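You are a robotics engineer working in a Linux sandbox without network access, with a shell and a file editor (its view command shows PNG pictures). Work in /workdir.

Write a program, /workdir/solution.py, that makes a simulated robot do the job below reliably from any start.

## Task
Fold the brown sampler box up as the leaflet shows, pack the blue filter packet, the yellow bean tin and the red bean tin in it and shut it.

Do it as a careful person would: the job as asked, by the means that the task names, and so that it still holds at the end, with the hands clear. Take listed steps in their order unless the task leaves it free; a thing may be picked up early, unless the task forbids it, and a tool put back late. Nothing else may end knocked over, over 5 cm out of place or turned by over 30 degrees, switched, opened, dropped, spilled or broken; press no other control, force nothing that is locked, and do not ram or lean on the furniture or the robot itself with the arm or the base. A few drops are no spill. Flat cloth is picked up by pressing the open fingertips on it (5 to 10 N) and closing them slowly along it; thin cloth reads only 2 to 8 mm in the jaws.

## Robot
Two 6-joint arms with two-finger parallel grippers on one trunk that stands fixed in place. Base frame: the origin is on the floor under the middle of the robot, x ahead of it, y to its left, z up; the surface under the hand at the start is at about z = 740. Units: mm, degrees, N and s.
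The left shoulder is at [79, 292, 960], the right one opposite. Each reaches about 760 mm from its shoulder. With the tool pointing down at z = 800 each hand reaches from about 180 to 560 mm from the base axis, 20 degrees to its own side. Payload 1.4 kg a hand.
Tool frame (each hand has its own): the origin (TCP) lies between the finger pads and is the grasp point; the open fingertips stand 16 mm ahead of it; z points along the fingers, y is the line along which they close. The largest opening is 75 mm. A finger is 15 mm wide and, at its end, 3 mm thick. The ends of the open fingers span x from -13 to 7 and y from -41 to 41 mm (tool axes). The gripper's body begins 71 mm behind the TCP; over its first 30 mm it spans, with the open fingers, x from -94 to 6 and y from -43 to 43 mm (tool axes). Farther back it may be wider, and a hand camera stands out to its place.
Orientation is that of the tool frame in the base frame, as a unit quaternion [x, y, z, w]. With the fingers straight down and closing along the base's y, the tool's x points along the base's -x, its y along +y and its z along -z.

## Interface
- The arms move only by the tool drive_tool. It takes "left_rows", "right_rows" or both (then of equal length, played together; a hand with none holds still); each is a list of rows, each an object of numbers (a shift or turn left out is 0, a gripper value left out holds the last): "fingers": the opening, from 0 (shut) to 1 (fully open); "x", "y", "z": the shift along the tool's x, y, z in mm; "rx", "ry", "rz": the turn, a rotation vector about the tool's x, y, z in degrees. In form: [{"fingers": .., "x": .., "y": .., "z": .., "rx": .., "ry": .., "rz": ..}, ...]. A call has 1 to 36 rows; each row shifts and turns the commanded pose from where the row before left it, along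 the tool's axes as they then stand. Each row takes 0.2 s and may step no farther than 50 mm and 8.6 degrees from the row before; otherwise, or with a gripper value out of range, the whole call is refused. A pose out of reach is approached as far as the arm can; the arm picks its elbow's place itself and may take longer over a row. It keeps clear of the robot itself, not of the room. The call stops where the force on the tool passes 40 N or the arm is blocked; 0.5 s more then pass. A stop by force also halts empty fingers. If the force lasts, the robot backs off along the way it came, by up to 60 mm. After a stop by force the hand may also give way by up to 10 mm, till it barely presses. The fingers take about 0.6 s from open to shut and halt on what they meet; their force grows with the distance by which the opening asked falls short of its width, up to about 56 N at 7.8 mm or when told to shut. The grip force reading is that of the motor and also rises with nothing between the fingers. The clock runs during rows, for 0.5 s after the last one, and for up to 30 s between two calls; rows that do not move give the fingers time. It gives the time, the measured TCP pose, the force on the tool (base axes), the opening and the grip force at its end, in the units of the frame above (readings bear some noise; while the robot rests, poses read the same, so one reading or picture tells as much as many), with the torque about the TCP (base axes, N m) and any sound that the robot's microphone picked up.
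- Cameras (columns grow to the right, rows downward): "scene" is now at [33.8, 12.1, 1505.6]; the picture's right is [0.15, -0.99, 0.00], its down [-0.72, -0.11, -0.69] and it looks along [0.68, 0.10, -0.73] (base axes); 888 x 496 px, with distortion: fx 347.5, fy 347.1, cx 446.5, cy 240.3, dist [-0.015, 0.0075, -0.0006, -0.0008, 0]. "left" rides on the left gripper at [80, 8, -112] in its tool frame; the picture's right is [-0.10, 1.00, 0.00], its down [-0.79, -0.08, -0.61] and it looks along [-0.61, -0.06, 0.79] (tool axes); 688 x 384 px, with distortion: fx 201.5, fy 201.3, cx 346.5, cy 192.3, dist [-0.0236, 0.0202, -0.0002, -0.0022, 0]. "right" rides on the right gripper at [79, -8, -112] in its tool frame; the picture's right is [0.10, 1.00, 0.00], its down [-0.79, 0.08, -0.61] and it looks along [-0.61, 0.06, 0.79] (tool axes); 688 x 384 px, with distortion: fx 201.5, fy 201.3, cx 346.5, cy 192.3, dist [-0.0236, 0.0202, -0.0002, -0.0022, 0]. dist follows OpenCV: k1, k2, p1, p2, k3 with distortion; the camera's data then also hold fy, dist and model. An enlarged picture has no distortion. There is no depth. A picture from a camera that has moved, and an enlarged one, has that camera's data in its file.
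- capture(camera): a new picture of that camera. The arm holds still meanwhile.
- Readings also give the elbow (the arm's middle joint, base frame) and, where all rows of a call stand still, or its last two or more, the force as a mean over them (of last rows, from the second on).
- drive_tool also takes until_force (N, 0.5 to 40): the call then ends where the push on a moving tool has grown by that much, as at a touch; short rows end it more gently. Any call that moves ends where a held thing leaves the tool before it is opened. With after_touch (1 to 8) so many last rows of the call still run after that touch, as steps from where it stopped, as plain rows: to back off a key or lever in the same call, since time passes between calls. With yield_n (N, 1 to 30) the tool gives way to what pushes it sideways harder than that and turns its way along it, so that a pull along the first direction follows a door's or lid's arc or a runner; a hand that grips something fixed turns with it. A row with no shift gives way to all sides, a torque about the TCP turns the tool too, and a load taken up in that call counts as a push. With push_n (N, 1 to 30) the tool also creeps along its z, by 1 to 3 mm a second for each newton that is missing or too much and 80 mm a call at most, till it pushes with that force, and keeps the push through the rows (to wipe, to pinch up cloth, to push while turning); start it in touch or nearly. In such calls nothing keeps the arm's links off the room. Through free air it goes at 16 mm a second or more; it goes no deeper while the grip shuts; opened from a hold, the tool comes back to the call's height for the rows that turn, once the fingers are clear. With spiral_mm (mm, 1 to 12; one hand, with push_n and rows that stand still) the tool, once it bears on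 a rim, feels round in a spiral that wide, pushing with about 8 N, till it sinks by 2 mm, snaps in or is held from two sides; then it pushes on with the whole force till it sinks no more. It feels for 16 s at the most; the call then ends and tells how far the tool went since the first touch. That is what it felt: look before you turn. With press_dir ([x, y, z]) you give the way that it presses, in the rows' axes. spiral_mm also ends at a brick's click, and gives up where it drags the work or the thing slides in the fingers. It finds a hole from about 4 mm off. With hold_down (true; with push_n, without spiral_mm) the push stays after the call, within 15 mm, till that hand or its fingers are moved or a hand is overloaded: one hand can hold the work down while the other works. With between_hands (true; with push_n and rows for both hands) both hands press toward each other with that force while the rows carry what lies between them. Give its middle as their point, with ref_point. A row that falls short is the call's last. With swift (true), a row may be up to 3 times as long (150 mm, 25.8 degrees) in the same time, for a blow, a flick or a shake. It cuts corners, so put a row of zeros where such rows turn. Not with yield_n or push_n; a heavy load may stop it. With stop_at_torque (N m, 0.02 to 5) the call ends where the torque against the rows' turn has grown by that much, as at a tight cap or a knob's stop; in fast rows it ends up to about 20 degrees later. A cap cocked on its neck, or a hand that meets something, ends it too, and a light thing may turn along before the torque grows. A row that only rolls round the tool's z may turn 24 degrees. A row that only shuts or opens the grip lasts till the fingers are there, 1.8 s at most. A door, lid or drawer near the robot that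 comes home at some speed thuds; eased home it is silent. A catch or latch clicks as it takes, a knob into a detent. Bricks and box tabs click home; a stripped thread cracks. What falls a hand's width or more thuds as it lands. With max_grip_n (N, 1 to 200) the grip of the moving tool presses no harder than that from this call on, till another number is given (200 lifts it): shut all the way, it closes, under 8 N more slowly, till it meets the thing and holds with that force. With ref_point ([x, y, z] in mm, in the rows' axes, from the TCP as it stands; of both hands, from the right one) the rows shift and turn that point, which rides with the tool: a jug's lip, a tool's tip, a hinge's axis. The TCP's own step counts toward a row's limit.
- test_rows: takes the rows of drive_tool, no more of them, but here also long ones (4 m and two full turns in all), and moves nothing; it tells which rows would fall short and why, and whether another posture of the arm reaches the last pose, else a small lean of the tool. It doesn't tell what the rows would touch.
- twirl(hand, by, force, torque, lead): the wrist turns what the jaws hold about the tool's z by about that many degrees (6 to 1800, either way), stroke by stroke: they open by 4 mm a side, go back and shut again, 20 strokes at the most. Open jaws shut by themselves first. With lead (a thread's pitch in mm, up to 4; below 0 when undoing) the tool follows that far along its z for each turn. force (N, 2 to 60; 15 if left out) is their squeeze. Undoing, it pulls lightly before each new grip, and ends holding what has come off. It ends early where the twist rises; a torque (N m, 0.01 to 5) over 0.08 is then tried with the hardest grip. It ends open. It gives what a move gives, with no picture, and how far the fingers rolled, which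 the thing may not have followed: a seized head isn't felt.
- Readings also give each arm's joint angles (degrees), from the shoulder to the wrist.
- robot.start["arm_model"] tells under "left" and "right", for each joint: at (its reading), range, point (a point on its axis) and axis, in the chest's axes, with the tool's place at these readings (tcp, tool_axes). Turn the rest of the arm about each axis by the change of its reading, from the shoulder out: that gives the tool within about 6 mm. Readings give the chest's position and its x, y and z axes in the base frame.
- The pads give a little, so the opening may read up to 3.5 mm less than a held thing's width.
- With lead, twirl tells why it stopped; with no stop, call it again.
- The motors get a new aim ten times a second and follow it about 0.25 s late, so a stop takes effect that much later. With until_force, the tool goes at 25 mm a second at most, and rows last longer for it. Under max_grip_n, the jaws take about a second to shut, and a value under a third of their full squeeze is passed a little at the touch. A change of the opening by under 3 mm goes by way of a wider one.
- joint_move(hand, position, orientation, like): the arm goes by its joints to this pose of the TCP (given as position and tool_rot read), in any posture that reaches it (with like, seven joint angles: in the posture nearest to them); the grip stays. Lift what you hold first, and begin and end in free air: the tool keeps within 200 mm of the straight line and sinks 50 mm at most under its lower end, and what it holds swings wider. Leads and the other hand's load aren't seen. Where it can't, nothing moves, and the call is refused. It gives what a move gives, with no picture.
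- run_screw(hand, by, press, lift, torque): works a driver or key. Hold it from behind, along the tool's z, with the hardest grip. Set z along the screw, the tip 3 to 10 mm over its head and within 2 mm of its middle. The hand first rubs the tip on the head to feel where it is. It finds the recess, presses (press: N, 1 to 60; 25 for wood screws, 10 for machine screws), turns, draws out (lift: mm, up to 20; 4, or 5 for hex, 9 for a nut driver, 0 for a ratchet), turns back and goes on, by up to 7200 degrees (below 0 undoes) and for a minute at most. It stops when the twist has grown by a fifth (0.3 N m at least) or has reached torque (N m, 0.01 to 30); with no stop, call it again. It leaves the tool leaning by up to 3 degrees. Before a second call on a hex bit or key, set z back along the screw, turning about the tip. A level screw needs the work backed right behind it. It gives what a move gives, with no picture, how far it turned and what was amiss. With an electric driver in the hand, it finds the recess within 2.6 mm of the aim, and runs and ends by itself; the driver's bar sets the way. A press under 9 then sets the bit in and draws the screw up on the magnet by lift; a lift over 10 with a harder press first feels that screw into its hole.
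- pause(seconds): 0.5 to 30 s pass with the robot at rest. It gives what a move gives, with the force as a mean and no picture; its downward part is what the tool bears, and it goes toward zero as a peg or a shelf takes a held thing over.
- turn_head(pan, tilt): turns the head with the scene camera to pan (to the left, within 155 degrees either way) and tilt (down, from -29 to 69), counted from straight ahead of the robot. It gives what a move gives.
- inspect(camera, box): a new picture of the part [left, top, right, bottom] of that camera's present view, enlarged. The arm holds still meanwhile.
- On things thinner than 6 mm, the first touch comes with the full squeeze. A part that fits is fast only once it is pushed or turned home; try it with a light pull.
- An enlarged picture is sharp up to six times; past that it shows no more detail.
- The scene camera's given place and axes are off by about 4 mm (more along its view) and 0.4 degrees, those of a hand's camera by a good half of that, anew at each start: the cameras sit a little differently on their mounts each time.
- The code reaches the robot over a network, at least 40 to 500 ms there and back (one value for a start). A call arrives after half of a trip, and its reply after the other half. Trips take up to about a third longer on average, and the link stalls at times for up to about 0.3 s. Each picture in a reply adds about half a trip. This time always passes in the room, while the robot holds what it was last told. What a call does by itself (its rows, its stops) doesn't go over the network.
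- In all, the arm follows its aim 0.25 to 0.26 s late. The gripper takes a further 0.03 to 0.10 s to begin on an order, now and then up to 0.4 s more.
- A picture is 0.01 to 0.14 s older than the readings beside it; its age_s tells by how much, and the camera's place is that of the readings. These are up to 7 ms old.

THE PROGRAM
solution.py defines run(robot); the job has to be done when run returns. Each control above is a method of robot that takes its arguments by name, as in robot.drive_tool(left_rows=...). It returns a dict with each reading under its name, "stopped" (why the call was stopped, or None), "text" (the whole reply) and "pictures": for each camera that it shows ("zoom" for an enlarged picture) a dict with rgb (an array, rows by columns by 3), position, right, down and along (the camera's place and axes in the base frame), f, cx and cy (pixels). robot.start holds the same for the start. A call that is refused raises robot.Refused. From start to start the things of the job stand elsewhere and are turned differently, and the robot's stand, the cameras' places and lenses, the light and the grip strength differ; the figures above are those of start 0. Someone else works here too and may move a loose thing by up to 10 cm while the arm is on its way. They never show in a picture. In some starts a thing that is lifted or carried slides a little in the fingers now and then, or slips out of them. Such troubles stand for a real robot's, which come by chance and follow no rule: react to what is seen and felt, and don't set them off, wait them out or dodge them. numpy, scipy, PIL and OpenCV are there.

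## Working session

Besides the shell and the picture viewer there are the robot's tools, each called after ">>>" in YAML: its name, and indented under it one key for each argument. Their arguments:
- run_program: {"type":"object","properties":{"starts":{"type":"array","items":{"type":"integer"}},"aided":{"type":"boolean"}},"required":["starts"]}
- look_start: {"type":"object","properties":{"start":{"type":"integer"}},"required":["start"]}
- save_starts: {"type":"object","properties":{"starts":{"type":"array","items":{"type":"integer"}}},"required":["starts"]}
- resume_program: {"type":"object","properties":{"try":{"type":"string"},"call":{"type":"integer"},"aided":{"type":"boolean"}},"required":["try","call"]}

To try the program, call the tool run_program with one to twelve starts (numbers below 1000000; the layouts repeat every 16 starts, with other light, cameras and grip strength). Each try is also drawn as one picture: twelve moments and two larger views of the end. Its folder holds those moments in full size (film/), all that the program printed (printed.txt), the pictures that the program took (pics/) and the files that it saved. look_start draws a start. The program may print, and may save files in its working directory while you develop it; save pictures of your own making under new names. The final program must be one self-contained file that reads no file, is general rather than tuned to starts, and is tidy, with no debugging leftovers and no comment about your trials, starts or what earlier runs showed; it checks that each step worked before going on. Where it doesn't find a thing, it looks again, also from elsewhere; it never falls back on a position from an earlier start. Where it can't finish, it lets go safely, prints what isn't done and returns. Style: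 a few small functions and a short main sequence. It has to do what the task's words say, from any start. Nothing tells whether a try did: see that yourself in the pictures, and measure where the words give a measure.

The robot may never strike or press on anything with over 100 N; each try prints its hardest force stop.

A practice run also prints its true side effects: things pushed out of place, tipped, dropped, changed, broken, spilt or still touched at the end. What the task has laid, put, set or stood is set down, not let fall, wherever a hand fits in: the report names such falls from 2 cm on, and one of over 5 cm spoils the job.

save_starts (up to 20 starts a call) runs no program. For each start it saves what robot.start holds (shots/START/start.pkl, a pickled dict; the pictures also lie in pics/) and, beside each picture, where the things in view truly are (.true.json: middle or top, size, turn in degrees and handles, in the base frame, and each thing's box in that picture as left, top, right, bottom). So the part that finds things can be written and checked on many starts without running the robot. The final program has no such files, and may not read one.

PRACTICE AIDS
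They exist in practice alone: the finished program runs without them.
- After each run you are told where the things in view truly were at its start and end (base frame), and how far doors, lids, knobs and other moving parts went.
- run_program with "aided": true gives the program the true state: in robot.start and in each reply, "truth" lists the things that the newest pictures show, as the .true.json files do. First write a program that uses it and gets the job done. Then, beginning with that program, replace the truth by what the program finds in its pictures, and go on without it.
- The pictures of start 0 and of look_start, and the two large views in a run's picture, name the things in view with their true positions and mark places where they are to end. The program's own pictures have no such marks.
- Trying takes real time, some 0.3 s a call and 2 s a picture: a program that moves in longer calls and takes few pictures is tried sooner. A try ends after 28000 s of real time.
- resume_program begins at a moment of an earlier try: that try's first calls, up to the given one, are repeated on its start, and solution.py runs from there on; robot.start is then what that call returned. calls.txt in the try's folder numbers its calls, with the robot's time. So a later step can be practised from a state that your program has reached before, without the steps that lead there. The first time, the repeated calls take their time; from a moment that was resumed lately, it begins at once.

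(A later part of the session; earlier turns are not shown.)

View /workdir/runs/002_start0/pics/003_zoom.png

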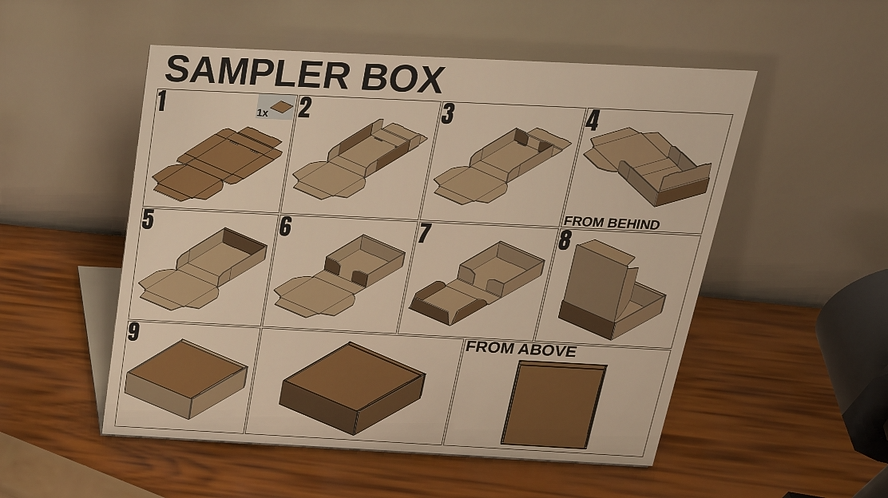

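View /workdir/runs/002_start0/pics/008_zoom.png

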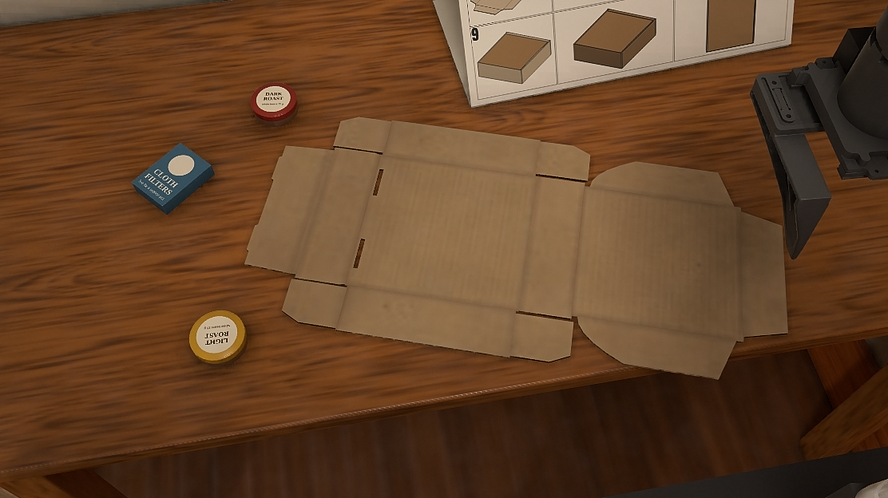

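View /workdir/runs/002_start0/film.png

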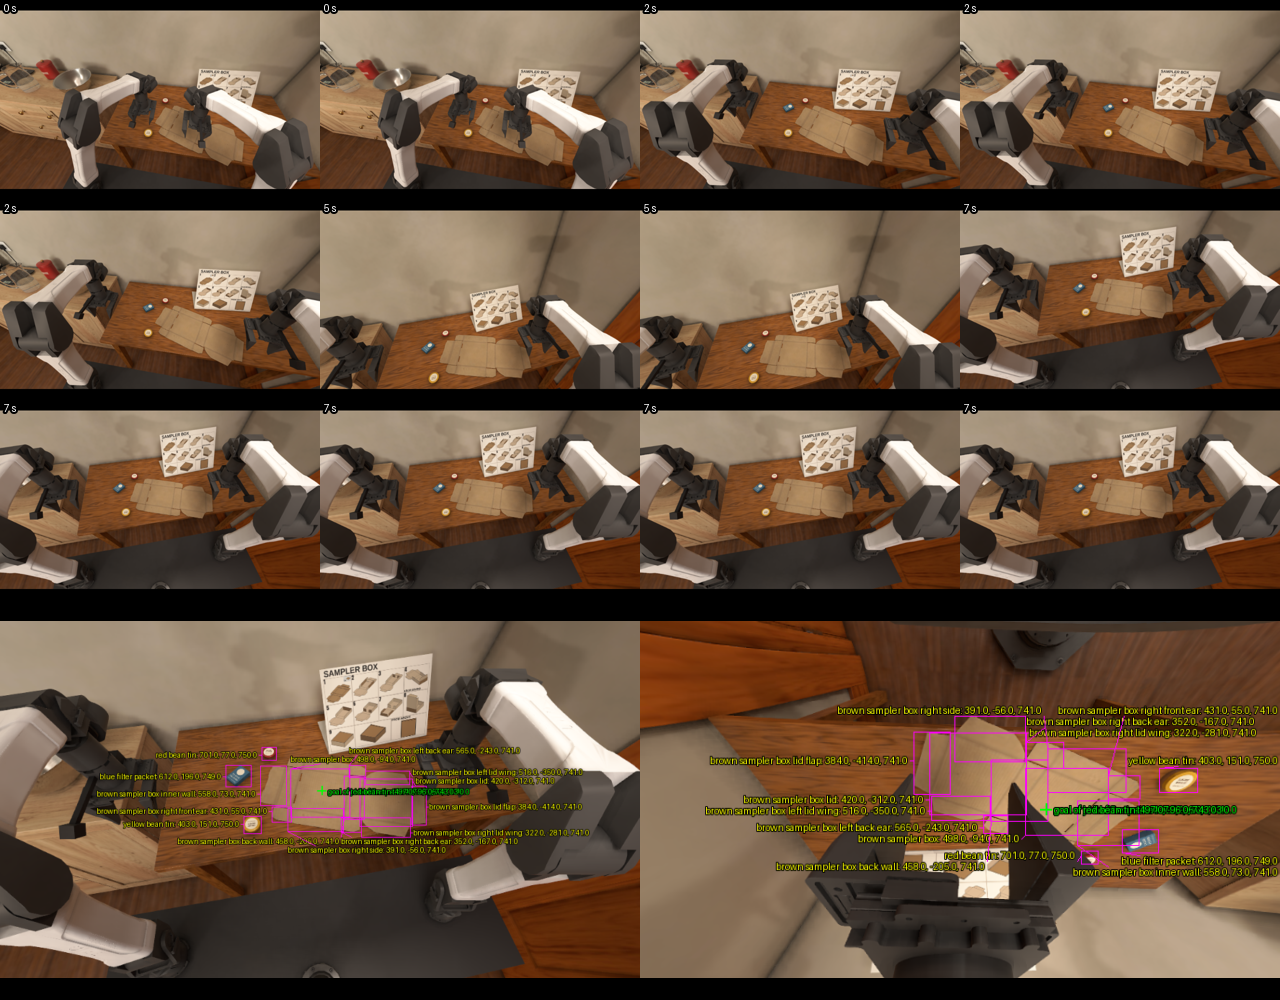

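```bash
cd /workdir; cat > solution.py <<'EOF'
import numpy as np
def run(robot):
    r = robot.drive_tool(left_rows=[{"y":30,"x":5,"z":-10}]*6, right_rows=[{"y":-40,"x":8,"z":-10}]*9)  if False else robot.drive_tool(left_rows=[{"y":20,"x":3,"z":-7}]*9, right_rows=[{"y":-40,"x":8,"z":-10}]*9)
    for b in ([550,170,650,225],[630,175,730,231],[545,200,645,256],[620,205,720,261],[540,230,700,290]):
        r = robot.inspect(camera="scene", box=b)
    r = robot.turn_head(pan=-10, tilt=58)
    for b in ([355,180,505,264],[355,215,505,299],[450,185,600,269],[450,220,600,304]):
        r = robot.inspect(camera="scene", box=b)
    import json
    print(json.dumps(r["truth"]))
    print(dir(robot))
EOF
```

```text
(no output)
```

>>> run_program:
  starts: [0]
  aided: true

```text
start 0: the program ran to its end; ended at 8 s after 11 calls; force stops 0; side effects: none; picture: runs/003_start0/film.png
truly, at the start (base frame, mm): brown sampler box middle [498.0, -94.0, 741.0], turned 160.0 degrees; blue filter packet middle [612.0, 196.0, 749.0], turned -138.0 degrees; brown sampler box inside top [497.0, -96.0, 743.0], turned 160.0 degrees; yellow bean tin middle [403.0, 151.0, 750.0], turned 87.0 degrees; red bean tin middle [701.0, 77.0, 750.0], turned -99.0 degrees; brown sampler box right back ear middle [352.0, -167.0, 741.0], turned to 0.0 degrees (shut 90.0, open 0.0); brown sampler box right side middle [391.0, -56.0, 741.0], turned to 0.0 degrees (shut 90.0, open 0.0); brown sampler box right front ear middle [431.0, 55.0, 741.0], turned to -0.0 degrees (shut 90.0, open 0.0); brown sampler box back wall middle [458.0, -205.0, 741.0], turned to -0.0 degrees (shut 90.0, open 0.0); brown sampler box right lid wing middle [322.0, -281.0, 741.0], turned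 to 0.0 degrees (shut 90.0, open 0.0); brown sampler box inner wall middle [558.0, 73.0, 741.0], turned to -0.0 degrees (shut 90.0, open 0.0); brown sampler box wall top middle [548.0, 46.0, 741.0], turned to -0.0 degrees (shut 90.0, open 0.0); brown sampler box front wall middle [538.0, 17.0, 741.0], turned to -0.0 degrees (shut 90.0, open 0.0); brown sampler box lid middle [420.0, -312.0, 741.0], turned to 0.0 degrees (shut 90.0, open 0.0); brown sampler box left back ear middle [565.0, -243.0, 741.0], turned to 0.0 degrees (shut 90.0, open 0.0); brown sampler box left side middle [605.0, -132.0, 741.0], turned to 0.0 degrees (shut 90.0, open 0.0)
truly, at the end (base frame, mm): brown sampler box middle [498.0, -94.0, 741.0], turned 160.0 degrees; blue filter packet middle [612.0, 196.0, 749.0], turned -138.0 degrees; brown sampler box inside top [497.0, -96.0, 743.0], turned 160.0 degrees; yellow bean tin middle [403.0, 151.0, 750.0], turned 87.0 degrees; red bean tin middle [701.0, 77.0, 750.0], turned -99.0 degrees; brown sampler box lid flap middle [384.0, -414.0, 741.0], turned to 0.0 degrees (shut 90.0, open 0.0); brown sampler box right lid wing middle [322.0, -281.0, 741.0], turned to 0.0 degrees (shut 90.0, open 0.0); brown sampler box lid middle [420.0, -312.0, 741.0], turned to 0.0 degrees (shut 90.0, open 0.0); brown sampler box left lid wing middle [516.0, -350.0, 741.0], turned to 0.0 degrees (shut 90.0, open 0.0); brown sampler box right front ear middle [431.0, 55.0, 741.0], turned to -0.0 degrees (shut 90.0, open 0.0); brown sampler box right back ear middle [352.0, -167.0, 741.0], turned to 0.0 degrees (shut 90.0, open 0.0); brown sampler box back wall middle [458.0, -205.0, 741.0], turned to -0.0 degrees (shut 90.0, open 0.0); brown sampler box inner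 wall middle [558.0, 73.0, 741.0], turned to -0.0 degrees (shut 90.0, open 0.0)
truly, parts that move: brown sampler box right back ear turns from 90 (shut) to 0 (open) degrees: 0 at the start, 0 to 0 on the way, 0 at the end; brown sampler box right side turns from 90 (shut) to 0 (open) degrees: 0 at the start, 0 to 0 on the way, 0 at the end; brown sampler box right front ear turns from 90 (shut) to 0 (open) degrees: -0 at the start, -0 to -0 on the way, -0 at the end; brown sampler box back wall turns from 90 (shut) to 0 (open) degrees: -0 at the start, -0 to -0 on the way, -0 at the end; brown sampler box right lid wing turns from 90 (shut) to 0 (open) degrees: 0 at the start, 0 to 0 on the way, 0 at the end; brown sampler box inner wall turns from 90 (shut) to 0 (open) degrees: -0 at the start, -0 to -0 on the way, -0 at the end; brown sampler box wall top turns from 90 (shut) to 0 (open) degrees: -0 at the start, -0 to -0 on the way, -0 at the end; brown sampler box front wall turns from 90 (shut) to 0 (open) degrees: -0 at the start, -0 to -0 on the way, -0 at the end
e": "yellow bean tin", "centre": [403.0, 151.0, 750.0], "size": [54.0, 54.0, 20.0], "yaw": 87.0, "tilt": 0, "foot_top_z": [740.0, 760.0]}, {"name": "red bean tin", "centre": [701.0, 77.0, 750.0], "size": [54.0, 54.0, 20.0], "yaw": -99.0, "tilt": 0, "foot_top_z": [740.0, 760.0]}, {"name": "brown sampler box lid flap", "centre": [384.0, -414.0, 741.0], "handles": [[379.0, -428.0, 741.0]], "moves": "turns", "axis": [-0.94, 0.34, 0.0], "pivot": [391.0, -393.0, 741.0], "now": 0.0, "shut_open": [90.0, 0.0]}, {"name": "brown sampler box right lid wing", "centre": [322.0, -281.0, 741.0], "handles": [[303.0, -287.0, 741.0]], "moves": "turns", "axis": [0.34, 0.94, 0.0], "pivot": [343.0, -284.0, 741.0], "now":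 0.0, "shut_open": [90.0, 0.0]}, {"name": "brown sampler box lid", "centre": [420.0, -312.0, 741.0], "moves": "turns", "axis": [-0.94, 0.34, 0.0], "pivot": [449.0, -230.0, 741.0], "now": 0.0, "shut_open": [90.0, 0.0]}, {"name": "brown sampler box left lid wing", "centre": [516.0, -350.0, 741.0], "handles": [[527.0, -367.0, 741.0]], "moves": "turns", "axis": [-0.34, -0.94, 0.0], "pivot": [498.0, -339.0, 741.0], "now": 0.0, "shut_open": [90.0, 0.0]}, {"name": "brown sampler box right front ear", "centre": [431.0, 55.0, 741.0], "handles": [[443.0, 75.0, 741.0]], "moves": "turns", "axis": [0.94, -0.34, 0.0], "pivot": [421.0, 27.0, 741.0], "now": -0.0, "shut_open": [90.0, 0.0]}, {"name": "brown sampler box right back ear", "centre": [352.0, -167.0, 741.0], "handles": [[349.0, -189.0, 741.0]], "moves": "turns", "axis": [-0.94, 0.34, 0.0], "pivot": [361.0, -139.0, 741.0], "now": 0.0, "shut_open": [90.0, 0.0]}, {"name": "brown sampler box back wall", "centre": [458.0, -205.0, 741.0], "moves": "turns", "axis": [-0.94, 0.34, 0.0], "pivot": [467.0, -180.0, 741.0], "now": -0.0, "shut_open": [90.0, 0.0]}, {"name": "brown sampler box inner wall", "centre": [558.0, 73.0, 741.0], "handles": [[564.0, 90.0, 741.0]], "moves": "turns", "axis": [0.94, -0.34, 0.0], "pivot": [549.0, 49.0, 741.0], "now": -0.0, "shut_open": [90.0, 0.0]}]
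['Refused', '__class__', '__delattr__', '__dict__', '__dir__', '__doc__', '__eq__', '__firstlineno__', '__format__', '__ge__', '__getattr__', '__getattribute__', '__getstate__', '__gt__', '__hash__', '__init__', '__init_subclass__', '__le__', '__lt__', '__module__', '__ne__', '__new__', '__reduce__', '__reduce_ex__', '__repr__', '__setattr__', '__sizeof__', '__static_attributes__', '__str__', '__subclasshook__', '__weakref__', '_answer', '_n', 'start']
```

```bash
cd /workdir; ls runs/003_start0/pics; python3 -c "
import cv2, numpy as np
p='runs/003_start0/pics/'
ims=[cv2.imread(p+f'{i:03d}_zoom.png') for i in (2,3,4,5)]
ims=[cv2.resize(i,(888,496)) for i in ims]
cv2.imwrite('tmp/a.png',np.vstack([np.hstack(ims[:2]),np.hstack(ims[2:])]))
"
```

```text
000_left.json
000_left.png
000_right.json
000_right.png
000_scene.json
000_scene.png
002_zoom.json
002_zoom.png
003_zoom.json
003_zoom.png
004_zoom.json
004_zoom.png
005_zoom.json
005_zoom.png
006_zoom.json
006_zoom.png
009_zoom.json
009_zoom.png
010_zoom.json
010_zoom.png
011_zoom.json
011_zoom.png
012_zoom.json
012_zoom.png
```

View /workdir/tmp/a.png

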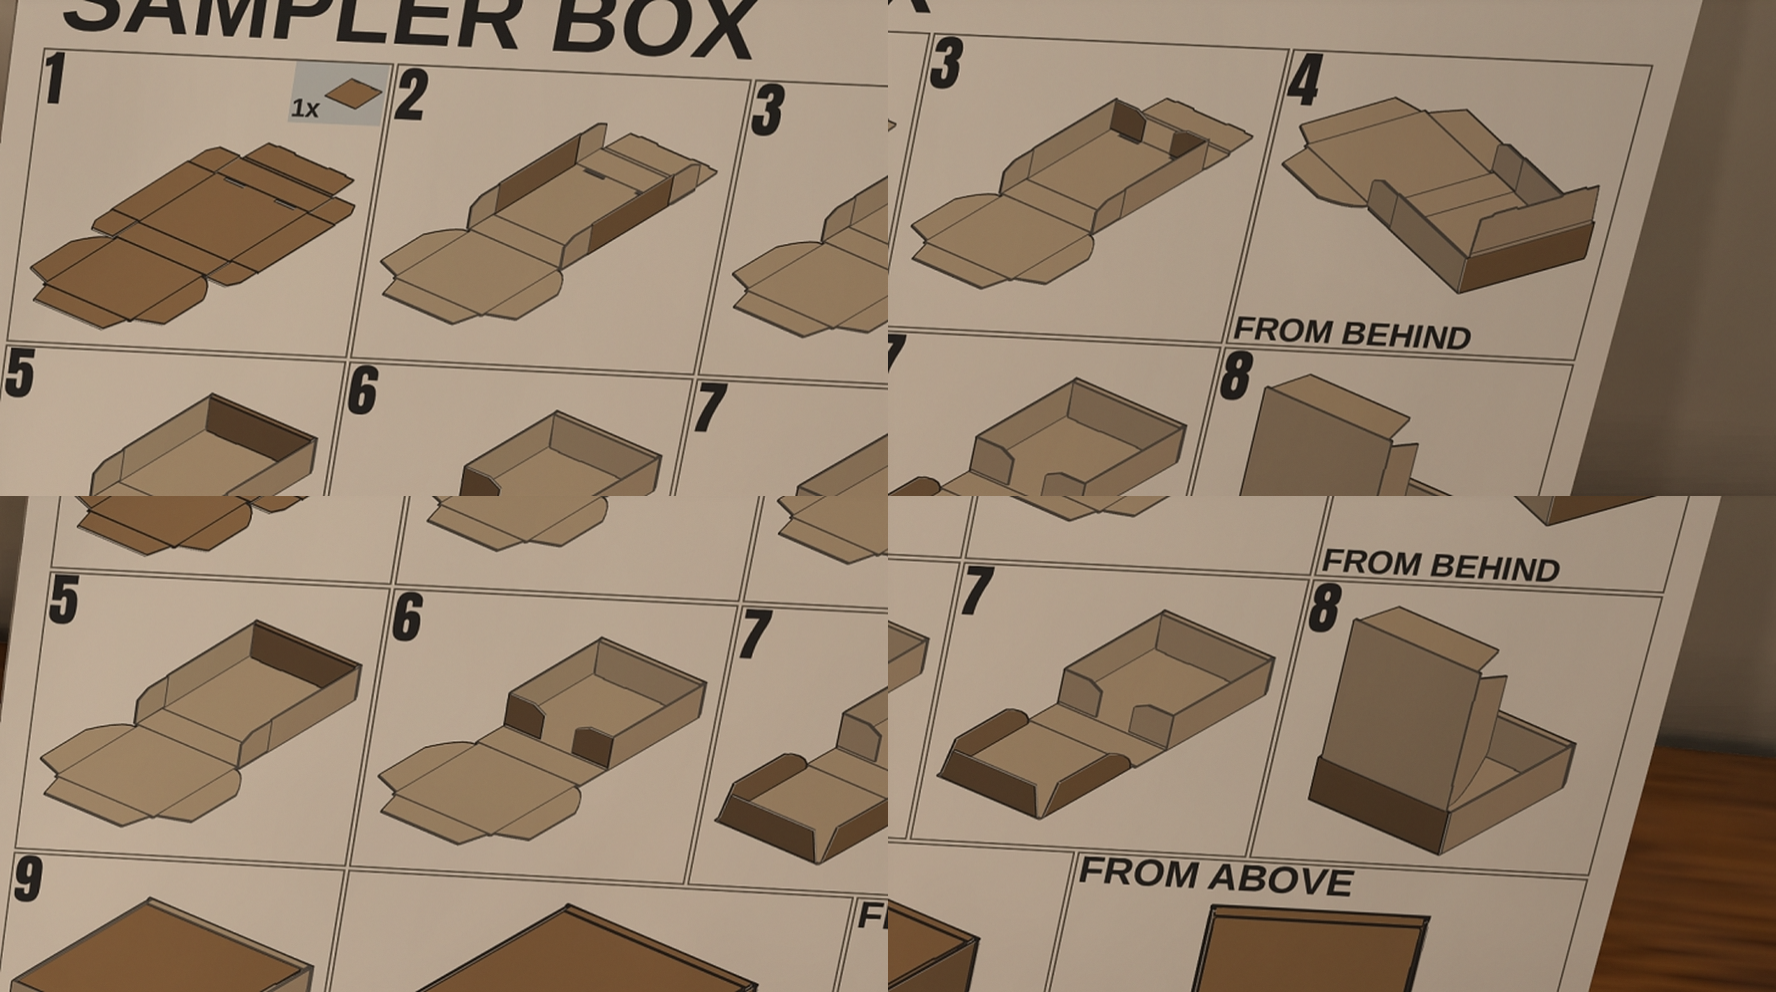

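```bash
cd /workdir; cat > tmp/geo.py <<'EOF'
import json, numpy as np, cv2, collections
acc=collections.defaultdict(list)
for s in [0,1,2,3,4,5,6,8,9,10,11,12,13,14,15]:
    T={}
    for c in ['scene','left','right']:
        for t in json.load(open(f'shots/{s}/pics/000_{c}.true.json'))['things']: T[t['name']]=t
    b=T['brown sampler box']; c=np.array(b['centre']); 
    piv=[t for t in T.values() if 'pivot' in t]
    psi=np.radians(b['yaw']-180)
    R=np.array([[np.cos(psi),-np.sin(psi),0],[np.sin(psi),np.cos(psi),0],[0,0,1]])
    for n,t in T.items():
        if 'pivot' in t:
            acc[n].append(np.r_[R.T@(np.array(t['pivot'])-c), R.T@(np.array(t['centre'])-c), R.T@np.array(t['axis']), R.T@(np.array(t.get('handles',[c])[0])-c)])
        if n.endswith('inside'): acc[n].append(R.T@(np.array(t['top'])-c))
np.set_printoptions(precision=1,suppress=True,linewidth=200)
for n,v in sorted(acc.items()): print(n[18:].ljust(18),len(v),np.mean(v,0))
# mosaic
c=np.array([498,-94,743.]);psi=np.radians(-20)
R=np.array([[np.cos(psi),-np.sin(psi),0],[np.sin(psi),np.cos(psi),0],[0,0,1]])
S=3
Y,X=np.meshgrid(np.arange(230,-390,-1/S),np.arange(170,-170,-1/S))
P=np.stack([X,Y,0*X],-1)@R.T+c
out=np.zeros(X.shape+(3,),np.uint8)
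for i in (9,10,11,12):
    im=cv2.imread(f'runs/003_start0/pics/{i:03d}_zoom.png');j=json.load(open(f'runs/003_start0/pics/{i:03d}_zoom.json'))
    d=P-j['position'];z=d@j['along']
    u=(d@j['right'])/z*j['f']+j['cx'];v=(d@j['down'])/z*j['f']+j['cy']
    w=cv2.remap(im,u.astype('f4'),v.astype('f4'),cv2.INTER_LINEAR)
    m=(u>2)&(v>2)&(u<im.shape[1]-2)&(v<im.shape[0]-2)
    out[m]=w[m]
out=cv2.convertScaleAbs(out,alpha=1.5)
cv2.imwrite('tmp/mosaic_raw.png',out)
for y in range(200,-390,-50):
    cv2.line(out,((230-y)*S,0),((230-y)*S,15),(0,255,0));cv2.putText(out,str(y),((230-y)*S,30),0,.5,(0,255,0))
for x in range(150,-170,-50):
    cv2.line(out,(0,(170-x)*S),(15,(170-x)*S),(0,255,0));cv2.putText(out,str(x),(18,(170-x)*S),0,.5,(0,255,0))
cv2.imwrite('tmp/a.png',out)
EOF
python3 tmp/geo.py
```

```text
back wall          15 [  -0.   -91.5    0.     0.1 -118.3    0.    -1.     0.     0.     0.     0.     0. ]
front wall         15 [  0.1  91.7   0.    0.1 118.2   0.    1.   -0.    0.    0.    0.    0. ]
inner wall         14 [  0.1 151.5   0.    0.  177.7   0.    1.   -0.    0.   -0.  195.7   0. ]
inside             15 [ 0.1 -1.7  2. ]
left back ear      15 [ 113.9  -88.2    0.   113.  -117.6    0.    -1.     0.     0.   102.6 -140.1    0. ]
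left front ear     9 [113.9  88.1   0.  113.2 117.4   0.    1.   -0.    0.  102.6 140.1   0. ]
left lid wing      1 [  84.2 -231.2    0.   104.4 -234.4    0.     0.    -1.     0.   120.7 -247.1    0. ]
left side          14 [ 86.6   0.    0.  113.3  -0.1   0.   -0.   -1.    0.    0.    0.    0. ]
lid                7 [   0.  -144.6    0.     0.4 -231.4    0.    -1.    -0.     0.     0.     0.     0. ]
lid flap           1 [   0.9 -316.7    0.     0.6 -339.3    0.    -1.    -0.     0.     0.7 -354.6    0. ]
right back ear     15 [-113.6  -88.3    0.  -112.9 -117.6    0.    -1.     0.     0.  -108.5 -140.2    0. ]
right front ear    15 [-113.6   88.2    0.  -113.1  117.5    0.     1.    -0.     0.  -108.7  140.2    0. ]
right lid wing     13 [ -81.9 -231.4    0.  -102.7 -234.8    0.     0.     1.     0.  -118.9 -247.1    0. ]
right side         15 [ -86.4   -0.     0.  -113.2   -0.1    0.     0.     1.     0.     0.     0.     0. ]
wall top           15 [ -0.  144.5   0.    0.  148.2   0.    1.   -0.    0.    0.    0.    0. ]
```

View /workdir/tmp/a.png

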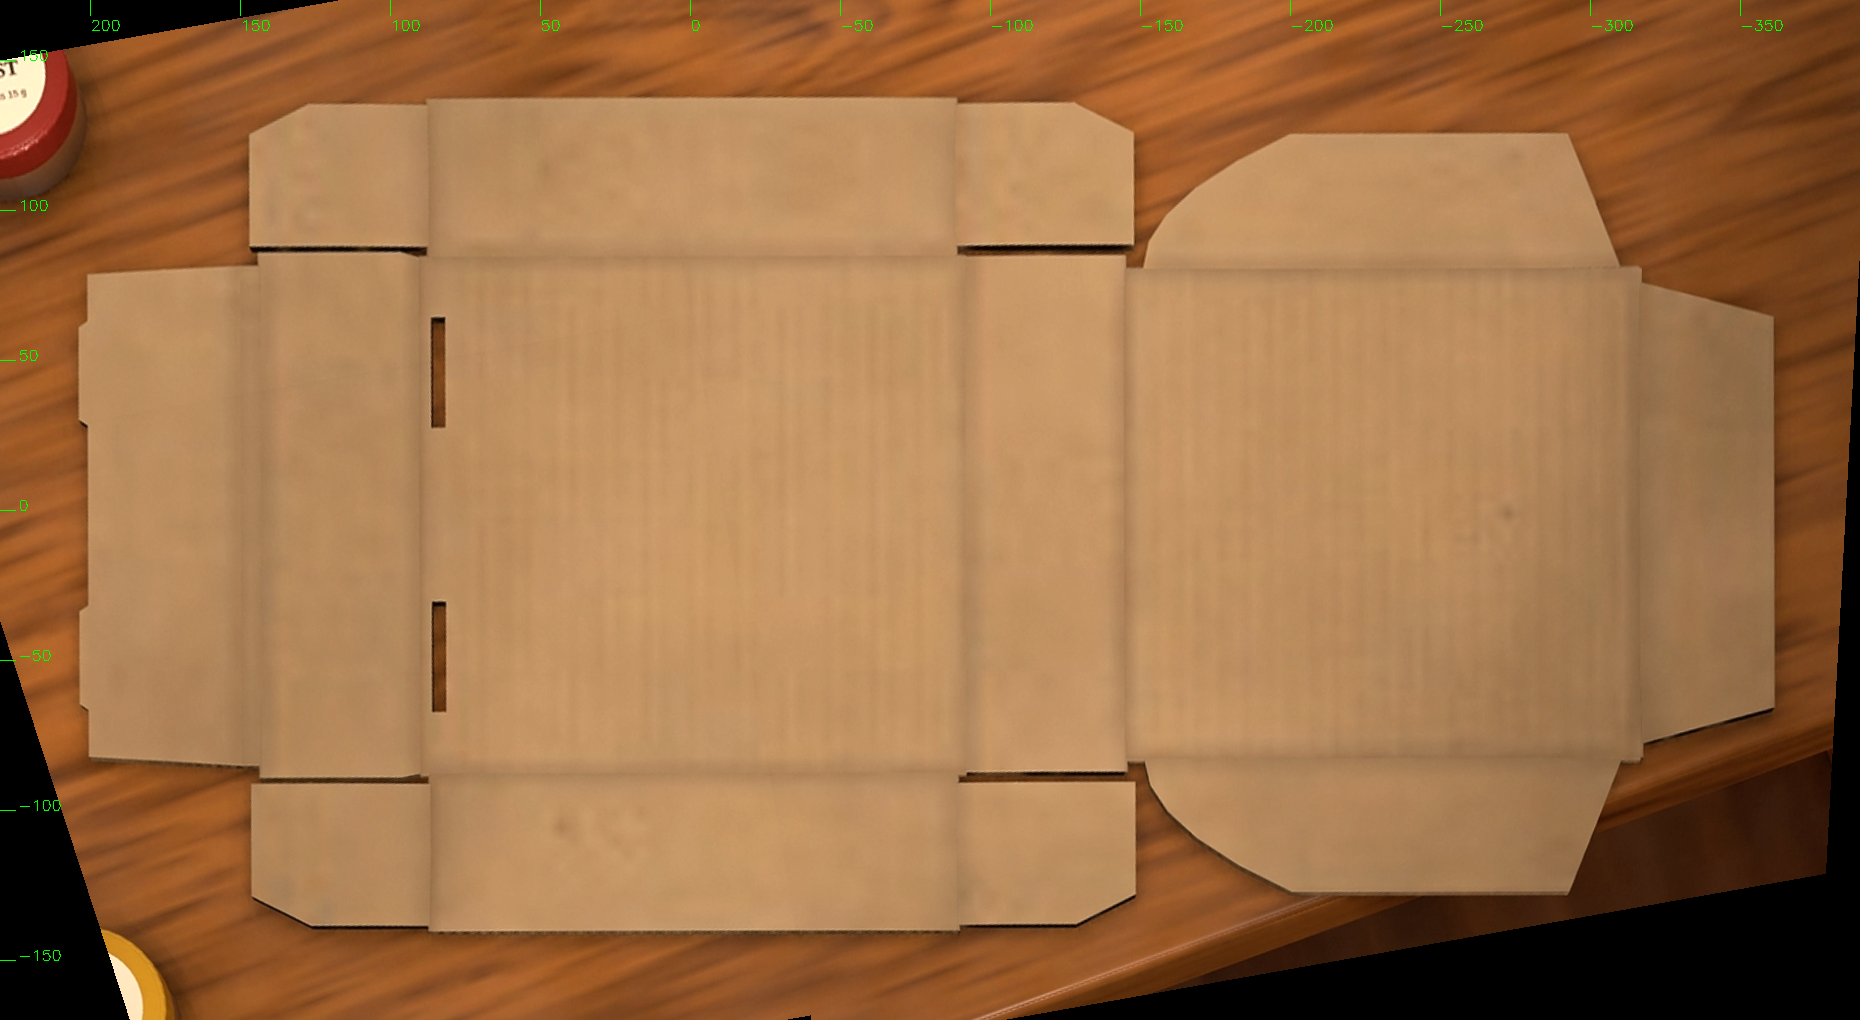

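```bash
cd /workdir; cat > lib0.py <<'EOF'
import numpy as np, cv2, json, pickle
from scipy.spatial.transform import Rotation as Rot, Slerp
np.set_printoptions(precision=1, suppress=True, linewidth=200)
def pose_of(r, h):
    return np.array(r[h+"_position"], float), Rot.from_quat(r[h+"_tool_rot"])
def rows_between(a, b, n=None, step=30, turn=8):
    (p0,R0),(p1,R1)=a,b
    ang=np.degrees((R0.inv()*R1).magnitude())
    if n is None: n=int(max(1,np.ceil(np.linalg.norm(p1-p0)/step),np.ceil(ang/turn)))
    rv=(R0.inv()*R1).as_rotvec()/n
    rows=[];R=R0
    for i in range(n):
        d=R.inv().apply((p1-p0)/n); w=np.degrees(rv)
        rows.append(dict(x=d[0],y=d[1],z=d[2],rx=w[0],ry=w[1],rz=w[2])); R=R*Rot.from_rotvec(rv)
    return [{k:float(v) for k,v in r.items()} for r in rows]
def frame(z,x):
    z=np.array(z,float);z/=np.linalg.norm(z);x=np.array(x,float);x-=z*(x@z);x/=np.linalg.norm(x)
    return Rot.from_matrix(np.column_stack([x,np.cross(z,x),z]))
def proj(pic,P):
    d=np.asarray(P)-pic['position'];z=d@pic['along']
    return np.stack([d@pic['right']/z*pic['f']+pic['cx'],d@pic['down']/z*pic['f']+pic['cy']],-1)
EOF
cat lib0.py > solution.py; cat >> solution.py <<'EOF'
def run(robot):
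    r=robot.start
    cmd={h:pose_of(r,h) for h in ("left","right")}
    def go(h,p,R,fingers=None,**kw):
        t=(np.array(p,float),R); rows=rows_between(cmd[h],t)
        if fingers is not None: rows[0]["fingers"]=fingers
        r=robot.drive_tool(**{h+"_rows":rows},**kw); cmd[h]=t
        q,Q=pose_of(r,h); print(h,t[0],"err",q-t[0],np.degrees((Q*R.inv()).as_rotvec()),r["stopped"],r[h+"_ft_force"],r[h+"_joint angles"],r["t"])
        return r
    def zoom(P,w=150):
        pic=robot.capture(camera="scene")["pictures"]["scene"]; u,v=proj(pic,P)
        return robot.inspect(camera="scene",box=[int(u-w/2),int(v-w*.28),int(u+w/2),int(v+w*.28)])
    D=frame([0,0,-1],[-1,0,0])
    go("left",[300,350,1000],D)
    for i in range(3):
        go("right",[350,-100,900],D); go("right",[350,-150,900],D)
    for i in range(3): go("right",[350,-150,900],D)
    for i in range(5): go("right",[350+2*i,-150,900],D)
    for i in range(5): go("right",[358,-150,900-2*i],D)
    for i in range(5): go("right",[358,-150+2*i,892],D)
    # side view of the gripper
    go("right",[350,-50,1000],frame([0,1,-0.8],[0,-1,-1]))
    r=go("right",[330,0,1100],frame([0,1,0],[-.6,0,-.8]).__mul__(Rot.from_euler('z',0)),fingers=1)
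    zoom([330,-70,1100],260)
    r=go("right",[330,0,1100],frame([0,1,0],[-.8,0,-.6]),fingers=1)
    r=go("right",[330,0,1100],frame([0,1,0],[-.6,0,.8]),fingers=1)
    zoom([330,-70,1100],260)
    zoom([330,-30,1100],150)
    r=go("right",[330,0,1100],frame([0,1,0],[-.6,0,.8]),fingers=0)
    zoom([330,-30,1100],150)
    robot.capture(camera="right")
EOF
```

```text
(no output)
```

>>> run_program:
  starts: [0]
  aided: true

```text
start 0: the program ran to its end; ended at 43 s after 39 calls; force stops 0; side effects: none; picture: runs/004_start0/film.png
truly, at the start (base frame, mm): brown sampler box middle [498.0, -94.0, 741.0], turned 160.0 degrees; blue filter packet middle [612.0, 196.0, 749.0], turned -138.0 degrees; brown sampler box inside top [497.0, -96.0, 743.0], turned 160.0 degrees; yellow bean tin middle [403.0, 151.0, 750.0], turned 87.0 degrees; red bean tin middle [701.0, 77.0, 750.0], turned -99.0 degrees; brown sampler box right back ear middle [352.0, -167.0, 741.0], turned to 0.0 degrees (shut 90.0, open 0.0); brown sampler box right side middle [391.0, -56.0, 741.0], turned to 0.0 degrees (shut 90.0, open 0.0); brown sampler box right front ear middle [431.0, 55.0, 741.0], turned to -0.0 degrees (shut 90.0, open 0.0); brown sampler box back wall middle [458.0, -205.0, 741.0], turned to -0.0 degrees (shut 90.0, open 0.0); brown sampler box right lid wing middle [322.0, -281.0, 741.0], turned to 0.0 degrees (shut 90.0, open 0.0); brown sampler box inner wall middle [558.0, 73.0, 741.0], turned to -0.0 degrees (shut 90.0, open 0.0); brown sampler box wall top middle [548.0, 46.0, 741.0], turned to -0.0 degrees (shut 90.0, open 0.0); brown sampler box front wall middle [538.0, 17.0, 741.0], turned to -0.0 degrees (shut 90.0, open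 0.0); brown sampler box lid middle [420.0, -312.0, 741.0], turned to 0.0 degrees (shut 90.0, open 0.0); brown sampler box left back ear middle [565.0, -243.0, 741.0], turned to 0.0 degrees (shut 90.0, open 0.0); brown sampler box left side middle [605.0, -132.0, 741.0], turned to 0.0 degrees (shut 90.0, open 0.0)
truly, at the end (base frame, mm): brown sampler box middle [498.0, -94.0, 741.0], turned 160.0 degrees; blue filter packet middle [612.0, 196.0, 749.0], turned -138.0 degrees; brown sampler box inside top [497.0, -96.0, 743.0], turned 160.0 degrees; yellow bean tin middle [403.0, 151.0, 750.0], turned 87.0 degrees; red bean tin middle [701.0, 77.0, 750.0], turned -99.0 degrees; brown sampler box right side middle [391.0, -56.0, 741.0], turned to 0.0 degrees (shut 90.0, open 0.0); brown sampler box right front ear middle [431.0, 55.0, 741.0], turned to -0.0 degrees (shut 90.0, open 0.0); brown sampler box right back ear middle [352.0, -167.0, 741.0], turned to 0.0 degrees (shut 90.0, open 0.0); brown sampler box front wall middle [538.0, 17.0, 741.0], turned to -0.0 degrees (shut 90.0, open 0.0); brown sampler box wall top middle [548.0, 46.0, 741.0], turned to -0.0 degrees (shut 90.0, open 0.0); brown sampler box inner wall middle [558.0, 73.0, 741.0], turned to -0.0 degrees (shut 90.0, open 0.0); brown sampler box back wall middle [458.0, -205.0, 741.0], turned to -0.0 degrees (shut 90.0, open 0.0)
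truly, parts that move: brown sampler box right back ear turns from 90 (shut) to 0 (open) degrees: 0 at the start, 0 to 0 on the way, 0 at the end; brown sampler box right side turns from 90 (shut) to 0 (open) degrees: 0 at the start, 0 to 0 on the way, 0 at the end; brown sampler box right front ear turns from 90 (shut) to 0 (open) degrees: -0 at the start, -0 to -0 on the way, -0 at the end; brown sampler box back wall turns from 90 (shut) to 0 (open) degrees: -0 at the start, -0 to -0 on the way, -0 at the end; brown sampler box right lid wing turns from 90 (shut) to 0 (open) degrees: 0 at the start, 0 to 0 on the way, 0 at the end; brown sampler box inner wall turns from 90 (shut) to 0 (open) degrees: -0 at the start, -0 to -0 on the way, -0 at the end; brown sampler box wall top turns from 90 (shut) to 0 (open) degrees: -0 at the start, -0 to -0 on the way, -0 at the end; brown sampler box front wall turns from 90 (shut) to 0 (open) degrees: -0 at the start, -0 to -0 on the way, -0 at the end
[-0.1  0.1 -0.3] None [-2.7, -1.2, -0.8] [24.0, 23.2, 0.0, 94.9, 62.1, 90.1, 24.4] 14.4
right [ 354. -150.  900.] err [-0.4  0.5  0.5] [ 0.   0.  -0.5] None [-2.5, -1.8, -1.0] [24.0, 23.3, 0.0, 94.5, 62.1, 90.1, 24.3] 15.4
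right [ 356. -150.  900.] err [0.8 1.5 1.1] [ 0.1 -0.3 -0.5] None [-3.0, -0.9, -1.1] [24.0, 23.8, 0.0, 93.7, 62.2, 90.1, 24.3] 16.4
right [ 358. -150.  900.] err [0.5 0.7 0.8] [ 0.1 -0.3 -0.3] None [-1.7, -0.6, -0.8] [23.8, 24.1, 0.0, 93.3, 62.3, 90.1, 24.1] 17.4
right [ 358. -150.  900.] err [0.7 0.6 0.8] [ 0.1 -0.3 -0.3] None [-2.3, -0.6, 0.0] [23.7, 24.1, 0.0, 93.3, 62.2, 90.1, 24.1] 18.4
right [ 358. -150.  898.] err [-0.2  0.7  1.1] [ 0.  -0.1 -0.3] None [1.4, 0.7, 1.0] [23.8, 24.3, 0.0, 93.6, 62.1, 90.1, 24.1] 19.3
right [ 358. -150.  896.] err [0.5 0.4 1.1] [ 0.  -0.1 -0.3] None [-0.4, 0.6, 1.0] [23.7, 24.5, 0.0, 93.7, 61.8, 90.1, 24.0] 20.4
right [ 358. -150.  894.] err [-0.2  0.7  1.4] [ 0.  -0.1 -0.3] None [-0.3, -0.1, 1.4] [23.8, 24.5, 0.0, 94.0, 61.4, 90.1, 24.0] 21.3
right [ 358. -150.  892.] err [-0.5  0.9  1.9] [ 0.  -0.1 -0.2] None [-0.1, -0.1, 1.2] [23.8, 24.5, 0.0, 94.4, 61.0, 90.1, 24.1] 22.3
right [ 358. -150.  892.] err [-0.6  0.9  1.8] [ 0.   0.  -0.2] None [-0.2, 0.4, 1.0] [23.8, 24.5, 0.0, 94.4, 61.0, 90.1, 24.1] 23.3
right [ 358. -148.  892.] err [-0.9  0.2  0.2] [-0.1  0.1  0. ] None [-2.5, -1.5, 0.0] [24.1, 24.8, 0.0, 94.4, 61.0, 90.1, 24.1] 24.3
right [ 358. -146.  892.] err [-1.2 -0.3  0.7] [-0.1  0.   0.1] None [-2.5, -1.6, -1.1] [24.3, 24.8, 0.0, 94.2, 61.0, 90.1, 24.2] 25.3
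right [ 358. -144.  892.] err [-0.7 -0.5  1.1] [ 0.  -0.1  0.1] None [-2.9, -1.7, 0.0] [24.5, 24.9, 0.0, 94.0, 61.0, 90.1, 24.4] 26.2
right [ 358. -142.  892.] err [-1.3 -1.   0.8] [ 0.  -0.1  0.1] None [-2.3, -1.9, -0.6] [24.8, 25.0, 0.0, 94.0, 61.0, 90.1, 24.7] 27.2
right [ 350.  -50. 1000.] err [ 1.1  0.8 -1. ] [-0.2 -0.2 -0.8] None [-1.5, -0.3, -1.0] [27.3, 3.7, 0.0, 105.0, 41.1, 46.6, -49.8] 30.6
right [ 330.    0. 1100.] err [ 0.1  0.5 -0.5] [-0.2  0.  -0.1] None [0.5, 0.7, 2.3] [24.4, -1.1, 0.0, 125.3, -33.6, 24.5, 36.4] 32.9
right [ 330.    0. 1100.] err [-0.1  0.3 -0.4] [-0.1 -0.2 -0.1] None [-2.4, -1.0, -0.6] [23.7, 1.4, 0.0, 125.1, -36.3, 23.8, 52.9] 35.1
right [ 330.    0. 1100.] err [ 0.5  0.  -0.9] [ -0.9 -24.5   0.3] None [1.4, 0.5, -1.8] [23.3, 6.8, 0.0, 130.0, -44.2, 23.3, 116.3] 37.9
right [ 330.    0. 1100.] err [ 0.2 -0.4 -0.5] [ -0.9 -24.6   0.3] None [0.3, 0.8, 0.9] [23.3, 6.8, 0.0, 130.1, -44.5, 23.3, 116.4] 41.1
```

```bash
cd /workdir; head -20 runs/004_start0/printed.txt; ls runs/004_start0/pics; cat > tmp/mont.py <<'EOF'
import cv2, numpy as np, sys
cols=int(sys.argv[1]); w=int(sys.argv[2])
ims=[]
for f in sys.argv[3:]:
    i=cv2.imread(f); i=cv2.resize(i,(w,int(w*0.5586)),interpolation=cv2.INTER_AREA)
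    g=np.clip((i/255.)**0.75*255,0,255).astype('u1')
    cv2.putText(g,f.split('/')[-1][:-4],(4,16),0,.55,(0,255,0),1); ims.append(g)
while len(ims)%cols: ims.append(ims[0]*0)
cv2.imwrite('/workdir/tmp/a.png',np.vstack([np.hstack(ims[i:i+cols]) for i in range(0,len(ims),cols)]))
EOF
python3 tmp/mont.py 2 888 runs/004_start0/pics/*zoom.png runs/004_start0/pics/04*_right.png runs/004_start0/pics/03[89]_right.png
```

```text
left [ 300.  350. 1000.] err [ 1.2  0.8 -1.8] [0.1 0.1 0.2] None [0.7, -0.6, -1.9] [-10.0, 3.9, 0.0, 96.4, 79.7, 90.1, -9.8] 2.2
right [ 350. -100.  900.] err [ 0.2 -2.2  0.9] [ 0.   0.3 -0.1] None [-4.3, -2.0, -0.3] [30.5, 27.7, 0.0, 88.1, 64.5, 89.9, 30.7] 3.5
right [ 350. -150.  900.] err [-0.2 -0.3  0.4] [-0.1  0.2 -0.3] None [4.2, 2.0, 1.0] [24.1, 22.9, 0.0, 95.3, 62.1, 90.0, 24.5] 4.7
right [ 350. -100.  900.] err [ 2.1 -1.1  1.3] [ 0.1 -0.3  0.1] None [-3.9, -3.9, -0.8] [30.6, 27.7, 0.0, 88.0, 64.1, 90.0, 30.5] 5.9
right [ 350. -150.  900.] err [-0.5  0.3 -0.3] [-0.1  0.2 -0.3] None [3.4, 1.1, 0.3] [24.2, 22.9, 0.0, 95.5, 61.9, 90.0, 24.6] 7.1
right [ 350. -100.  900.] err [0.3 0.6 0.4] [ 0.1 -0.3  0.1] None [-3.9, -2.6, -0.9] [31.0, 27.6, 0.0, 88.4, 63.7, 90.0, 30.8] 8.3
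right [ 350. -150.  900.] err [0.8 0.3 0.2] [-0.1  0.2 -0.3] None [4.4, 2.2, 0.7] [24.2, 23.1, 0.0, 95.0, 62.1, 90.0, 24.5] 9.5
right [ 350. -150.  900.] err [0.7 0.1 0.1] [-0.2  0.2 -0.3] None [3.3, 1.9, 0.5] [24.1, 23.1, 0.0, 95.0, 62.2, 90.1, 24.5] 10.4
right [ 350. -150.  900.] err [0.7 0.1 0.1] [-0.2  0.2 -0.3] None [2.6, 1.0, 0.1] [24.1, 23.1, 0.0, 95.1, 62.2, 90.1, 24.5] 11.4
right [ 350. -150.  900.] err [0.7 0.1 0.2] [-0.2  0.2 -0.3] None [2.9, 1.4, -0.1] [24.1, 23.1, 0.0, 95.1, 62.2, 90.1, 24.5] 12.4
right [ 350. -150.  900.] err [0.7 0.1 0.2] [-0.2  0.2 -0.3] None [1.9, 1.0, 0.0] [24.1, 23.1, 0.0, 95.1, 62.2, 90.1, 24.5] 13.4
right [ 352. -150.  900.] err [-0.1 -0.6  0.2] [-0.1  0.1 -0.3] None [-2.7, -1.2, -0.8] [24.0, 23.2, 0.0, 94.9, 62.1, 90.1, 24.4] 14.4
right [ 354. -150.  900.] err [-0.4  0.5  0.5] [ 0.   0.  -0.5] None [-2.5, -1.8, -1.0] [24.0, 23.3, 0.0, 94.5, 62.1, 90.1, 24.3] 15.4
right [ 356. -150.  900.] err [0.8 1.5 1.1] [ 0.1 -0.3 -0.5] None [-3.0, -0.9, -1.1] [24.0, 23.8, 0.0, 93.7, 62.2, 90.1, 24.3] 16.4
right [ 358. -150.  900.] err [0.5 0.7 0.8] [ 0.1 -0.3 -0.3] None [-1.7, -0.6, -0.8] [23.8, 24.1, 0.0, 93.3, 62.3, 90.1, 24.1] 17.4
right [ 358. -150.  900.] err [0.7 0.6 0.8] [ 0.1 -0.3 -0.3] None [-2.3, -0.6, 0.0] [23.7, 24.1, 0.0, 93.3, 62.2, 90.1, 24.1] 18.4
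right [ 358. -150.  898.] err [-0.2  0.7  1.1] [ 0.  -0.1 -0.3] None [1.4, 0.7, 1.0] [23.8, 24.3, 0.0, 93.6, 62.1, 90.1, 24.1] 19.3
right [ 358. -150.  896.] err [0.5 0.4 1.1] [ 0.  -0.1 -0.3] None [-0.4, 0.6, 1.0] [23.7, 24.5, 0.0, 93.7, 61.8, 90.1, 24.0] 20.4
right [ 358. -150.  894.] err [-0.2  0.7  1.4] [ 0.  -0.1 -0.3] None [-0.3, -0.1, 1.4] [23.8, 24.5, 0.0, 94.0, 61.4, 90.1, 24.0] 21.3
right [ 358. -150.  892.] err [-0.5  0.9  1.9] [ 0.  -0.1 -0.2] None [-0.1, -0.1, 1.2] [23.8, 24.5, 0.0, 94.4, 61.0, 90.1, 24.1] 22.3
000_left.json
000_left.png
000_right.json
000_right.png
000_scene.json
000_scene.png
033_scene.json
033_scene.png
034_zoom.json
034_zoom.png
037_scene.json
037_scene.png
038_zoom.json
038_zoom.png
039_scene.json
039_scene.png
040_zoom.json
040_zoom.png
042_scene.json
042_scene.png
043_zoom.json
043_zoom.png
044_right.json
044_right.png[ WARN:0@0.274] global loadsave.cpp:275 findDecoder imread_('runs/004_start0/pics/03[89]_right.png'): can't open/read file: check file path/integrity
Traceback (most recent call last):
  File "/workdir/tmp/mont.py", line 5, in <module>
    i=cv2.imread(f); i=cv2.resize(i,(w,int(w*0.5586)),interpolation=cv2.INTER_AREA)
                       ~~~~~~~~~~^^^^^^^^^^^^^^^^^^^^^^^^^^^^^^^^^^^^^^^^^^^^^^^^^^
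cv2.error: OpenCV(4.12.0) /io/opencv/modules/imgproc/src/resize.cpp:4208: error: (-215:Assertion failed) !ssize.empty() in function 'resize'
```

```bash
cd /workdir; python3 tmp/mont.py 2 888 runs/004_start0/pics/*zoom.png runs/004_start0/pics/044_right.png shots/0/pics/000_right.png
```

```text
(no output)
```

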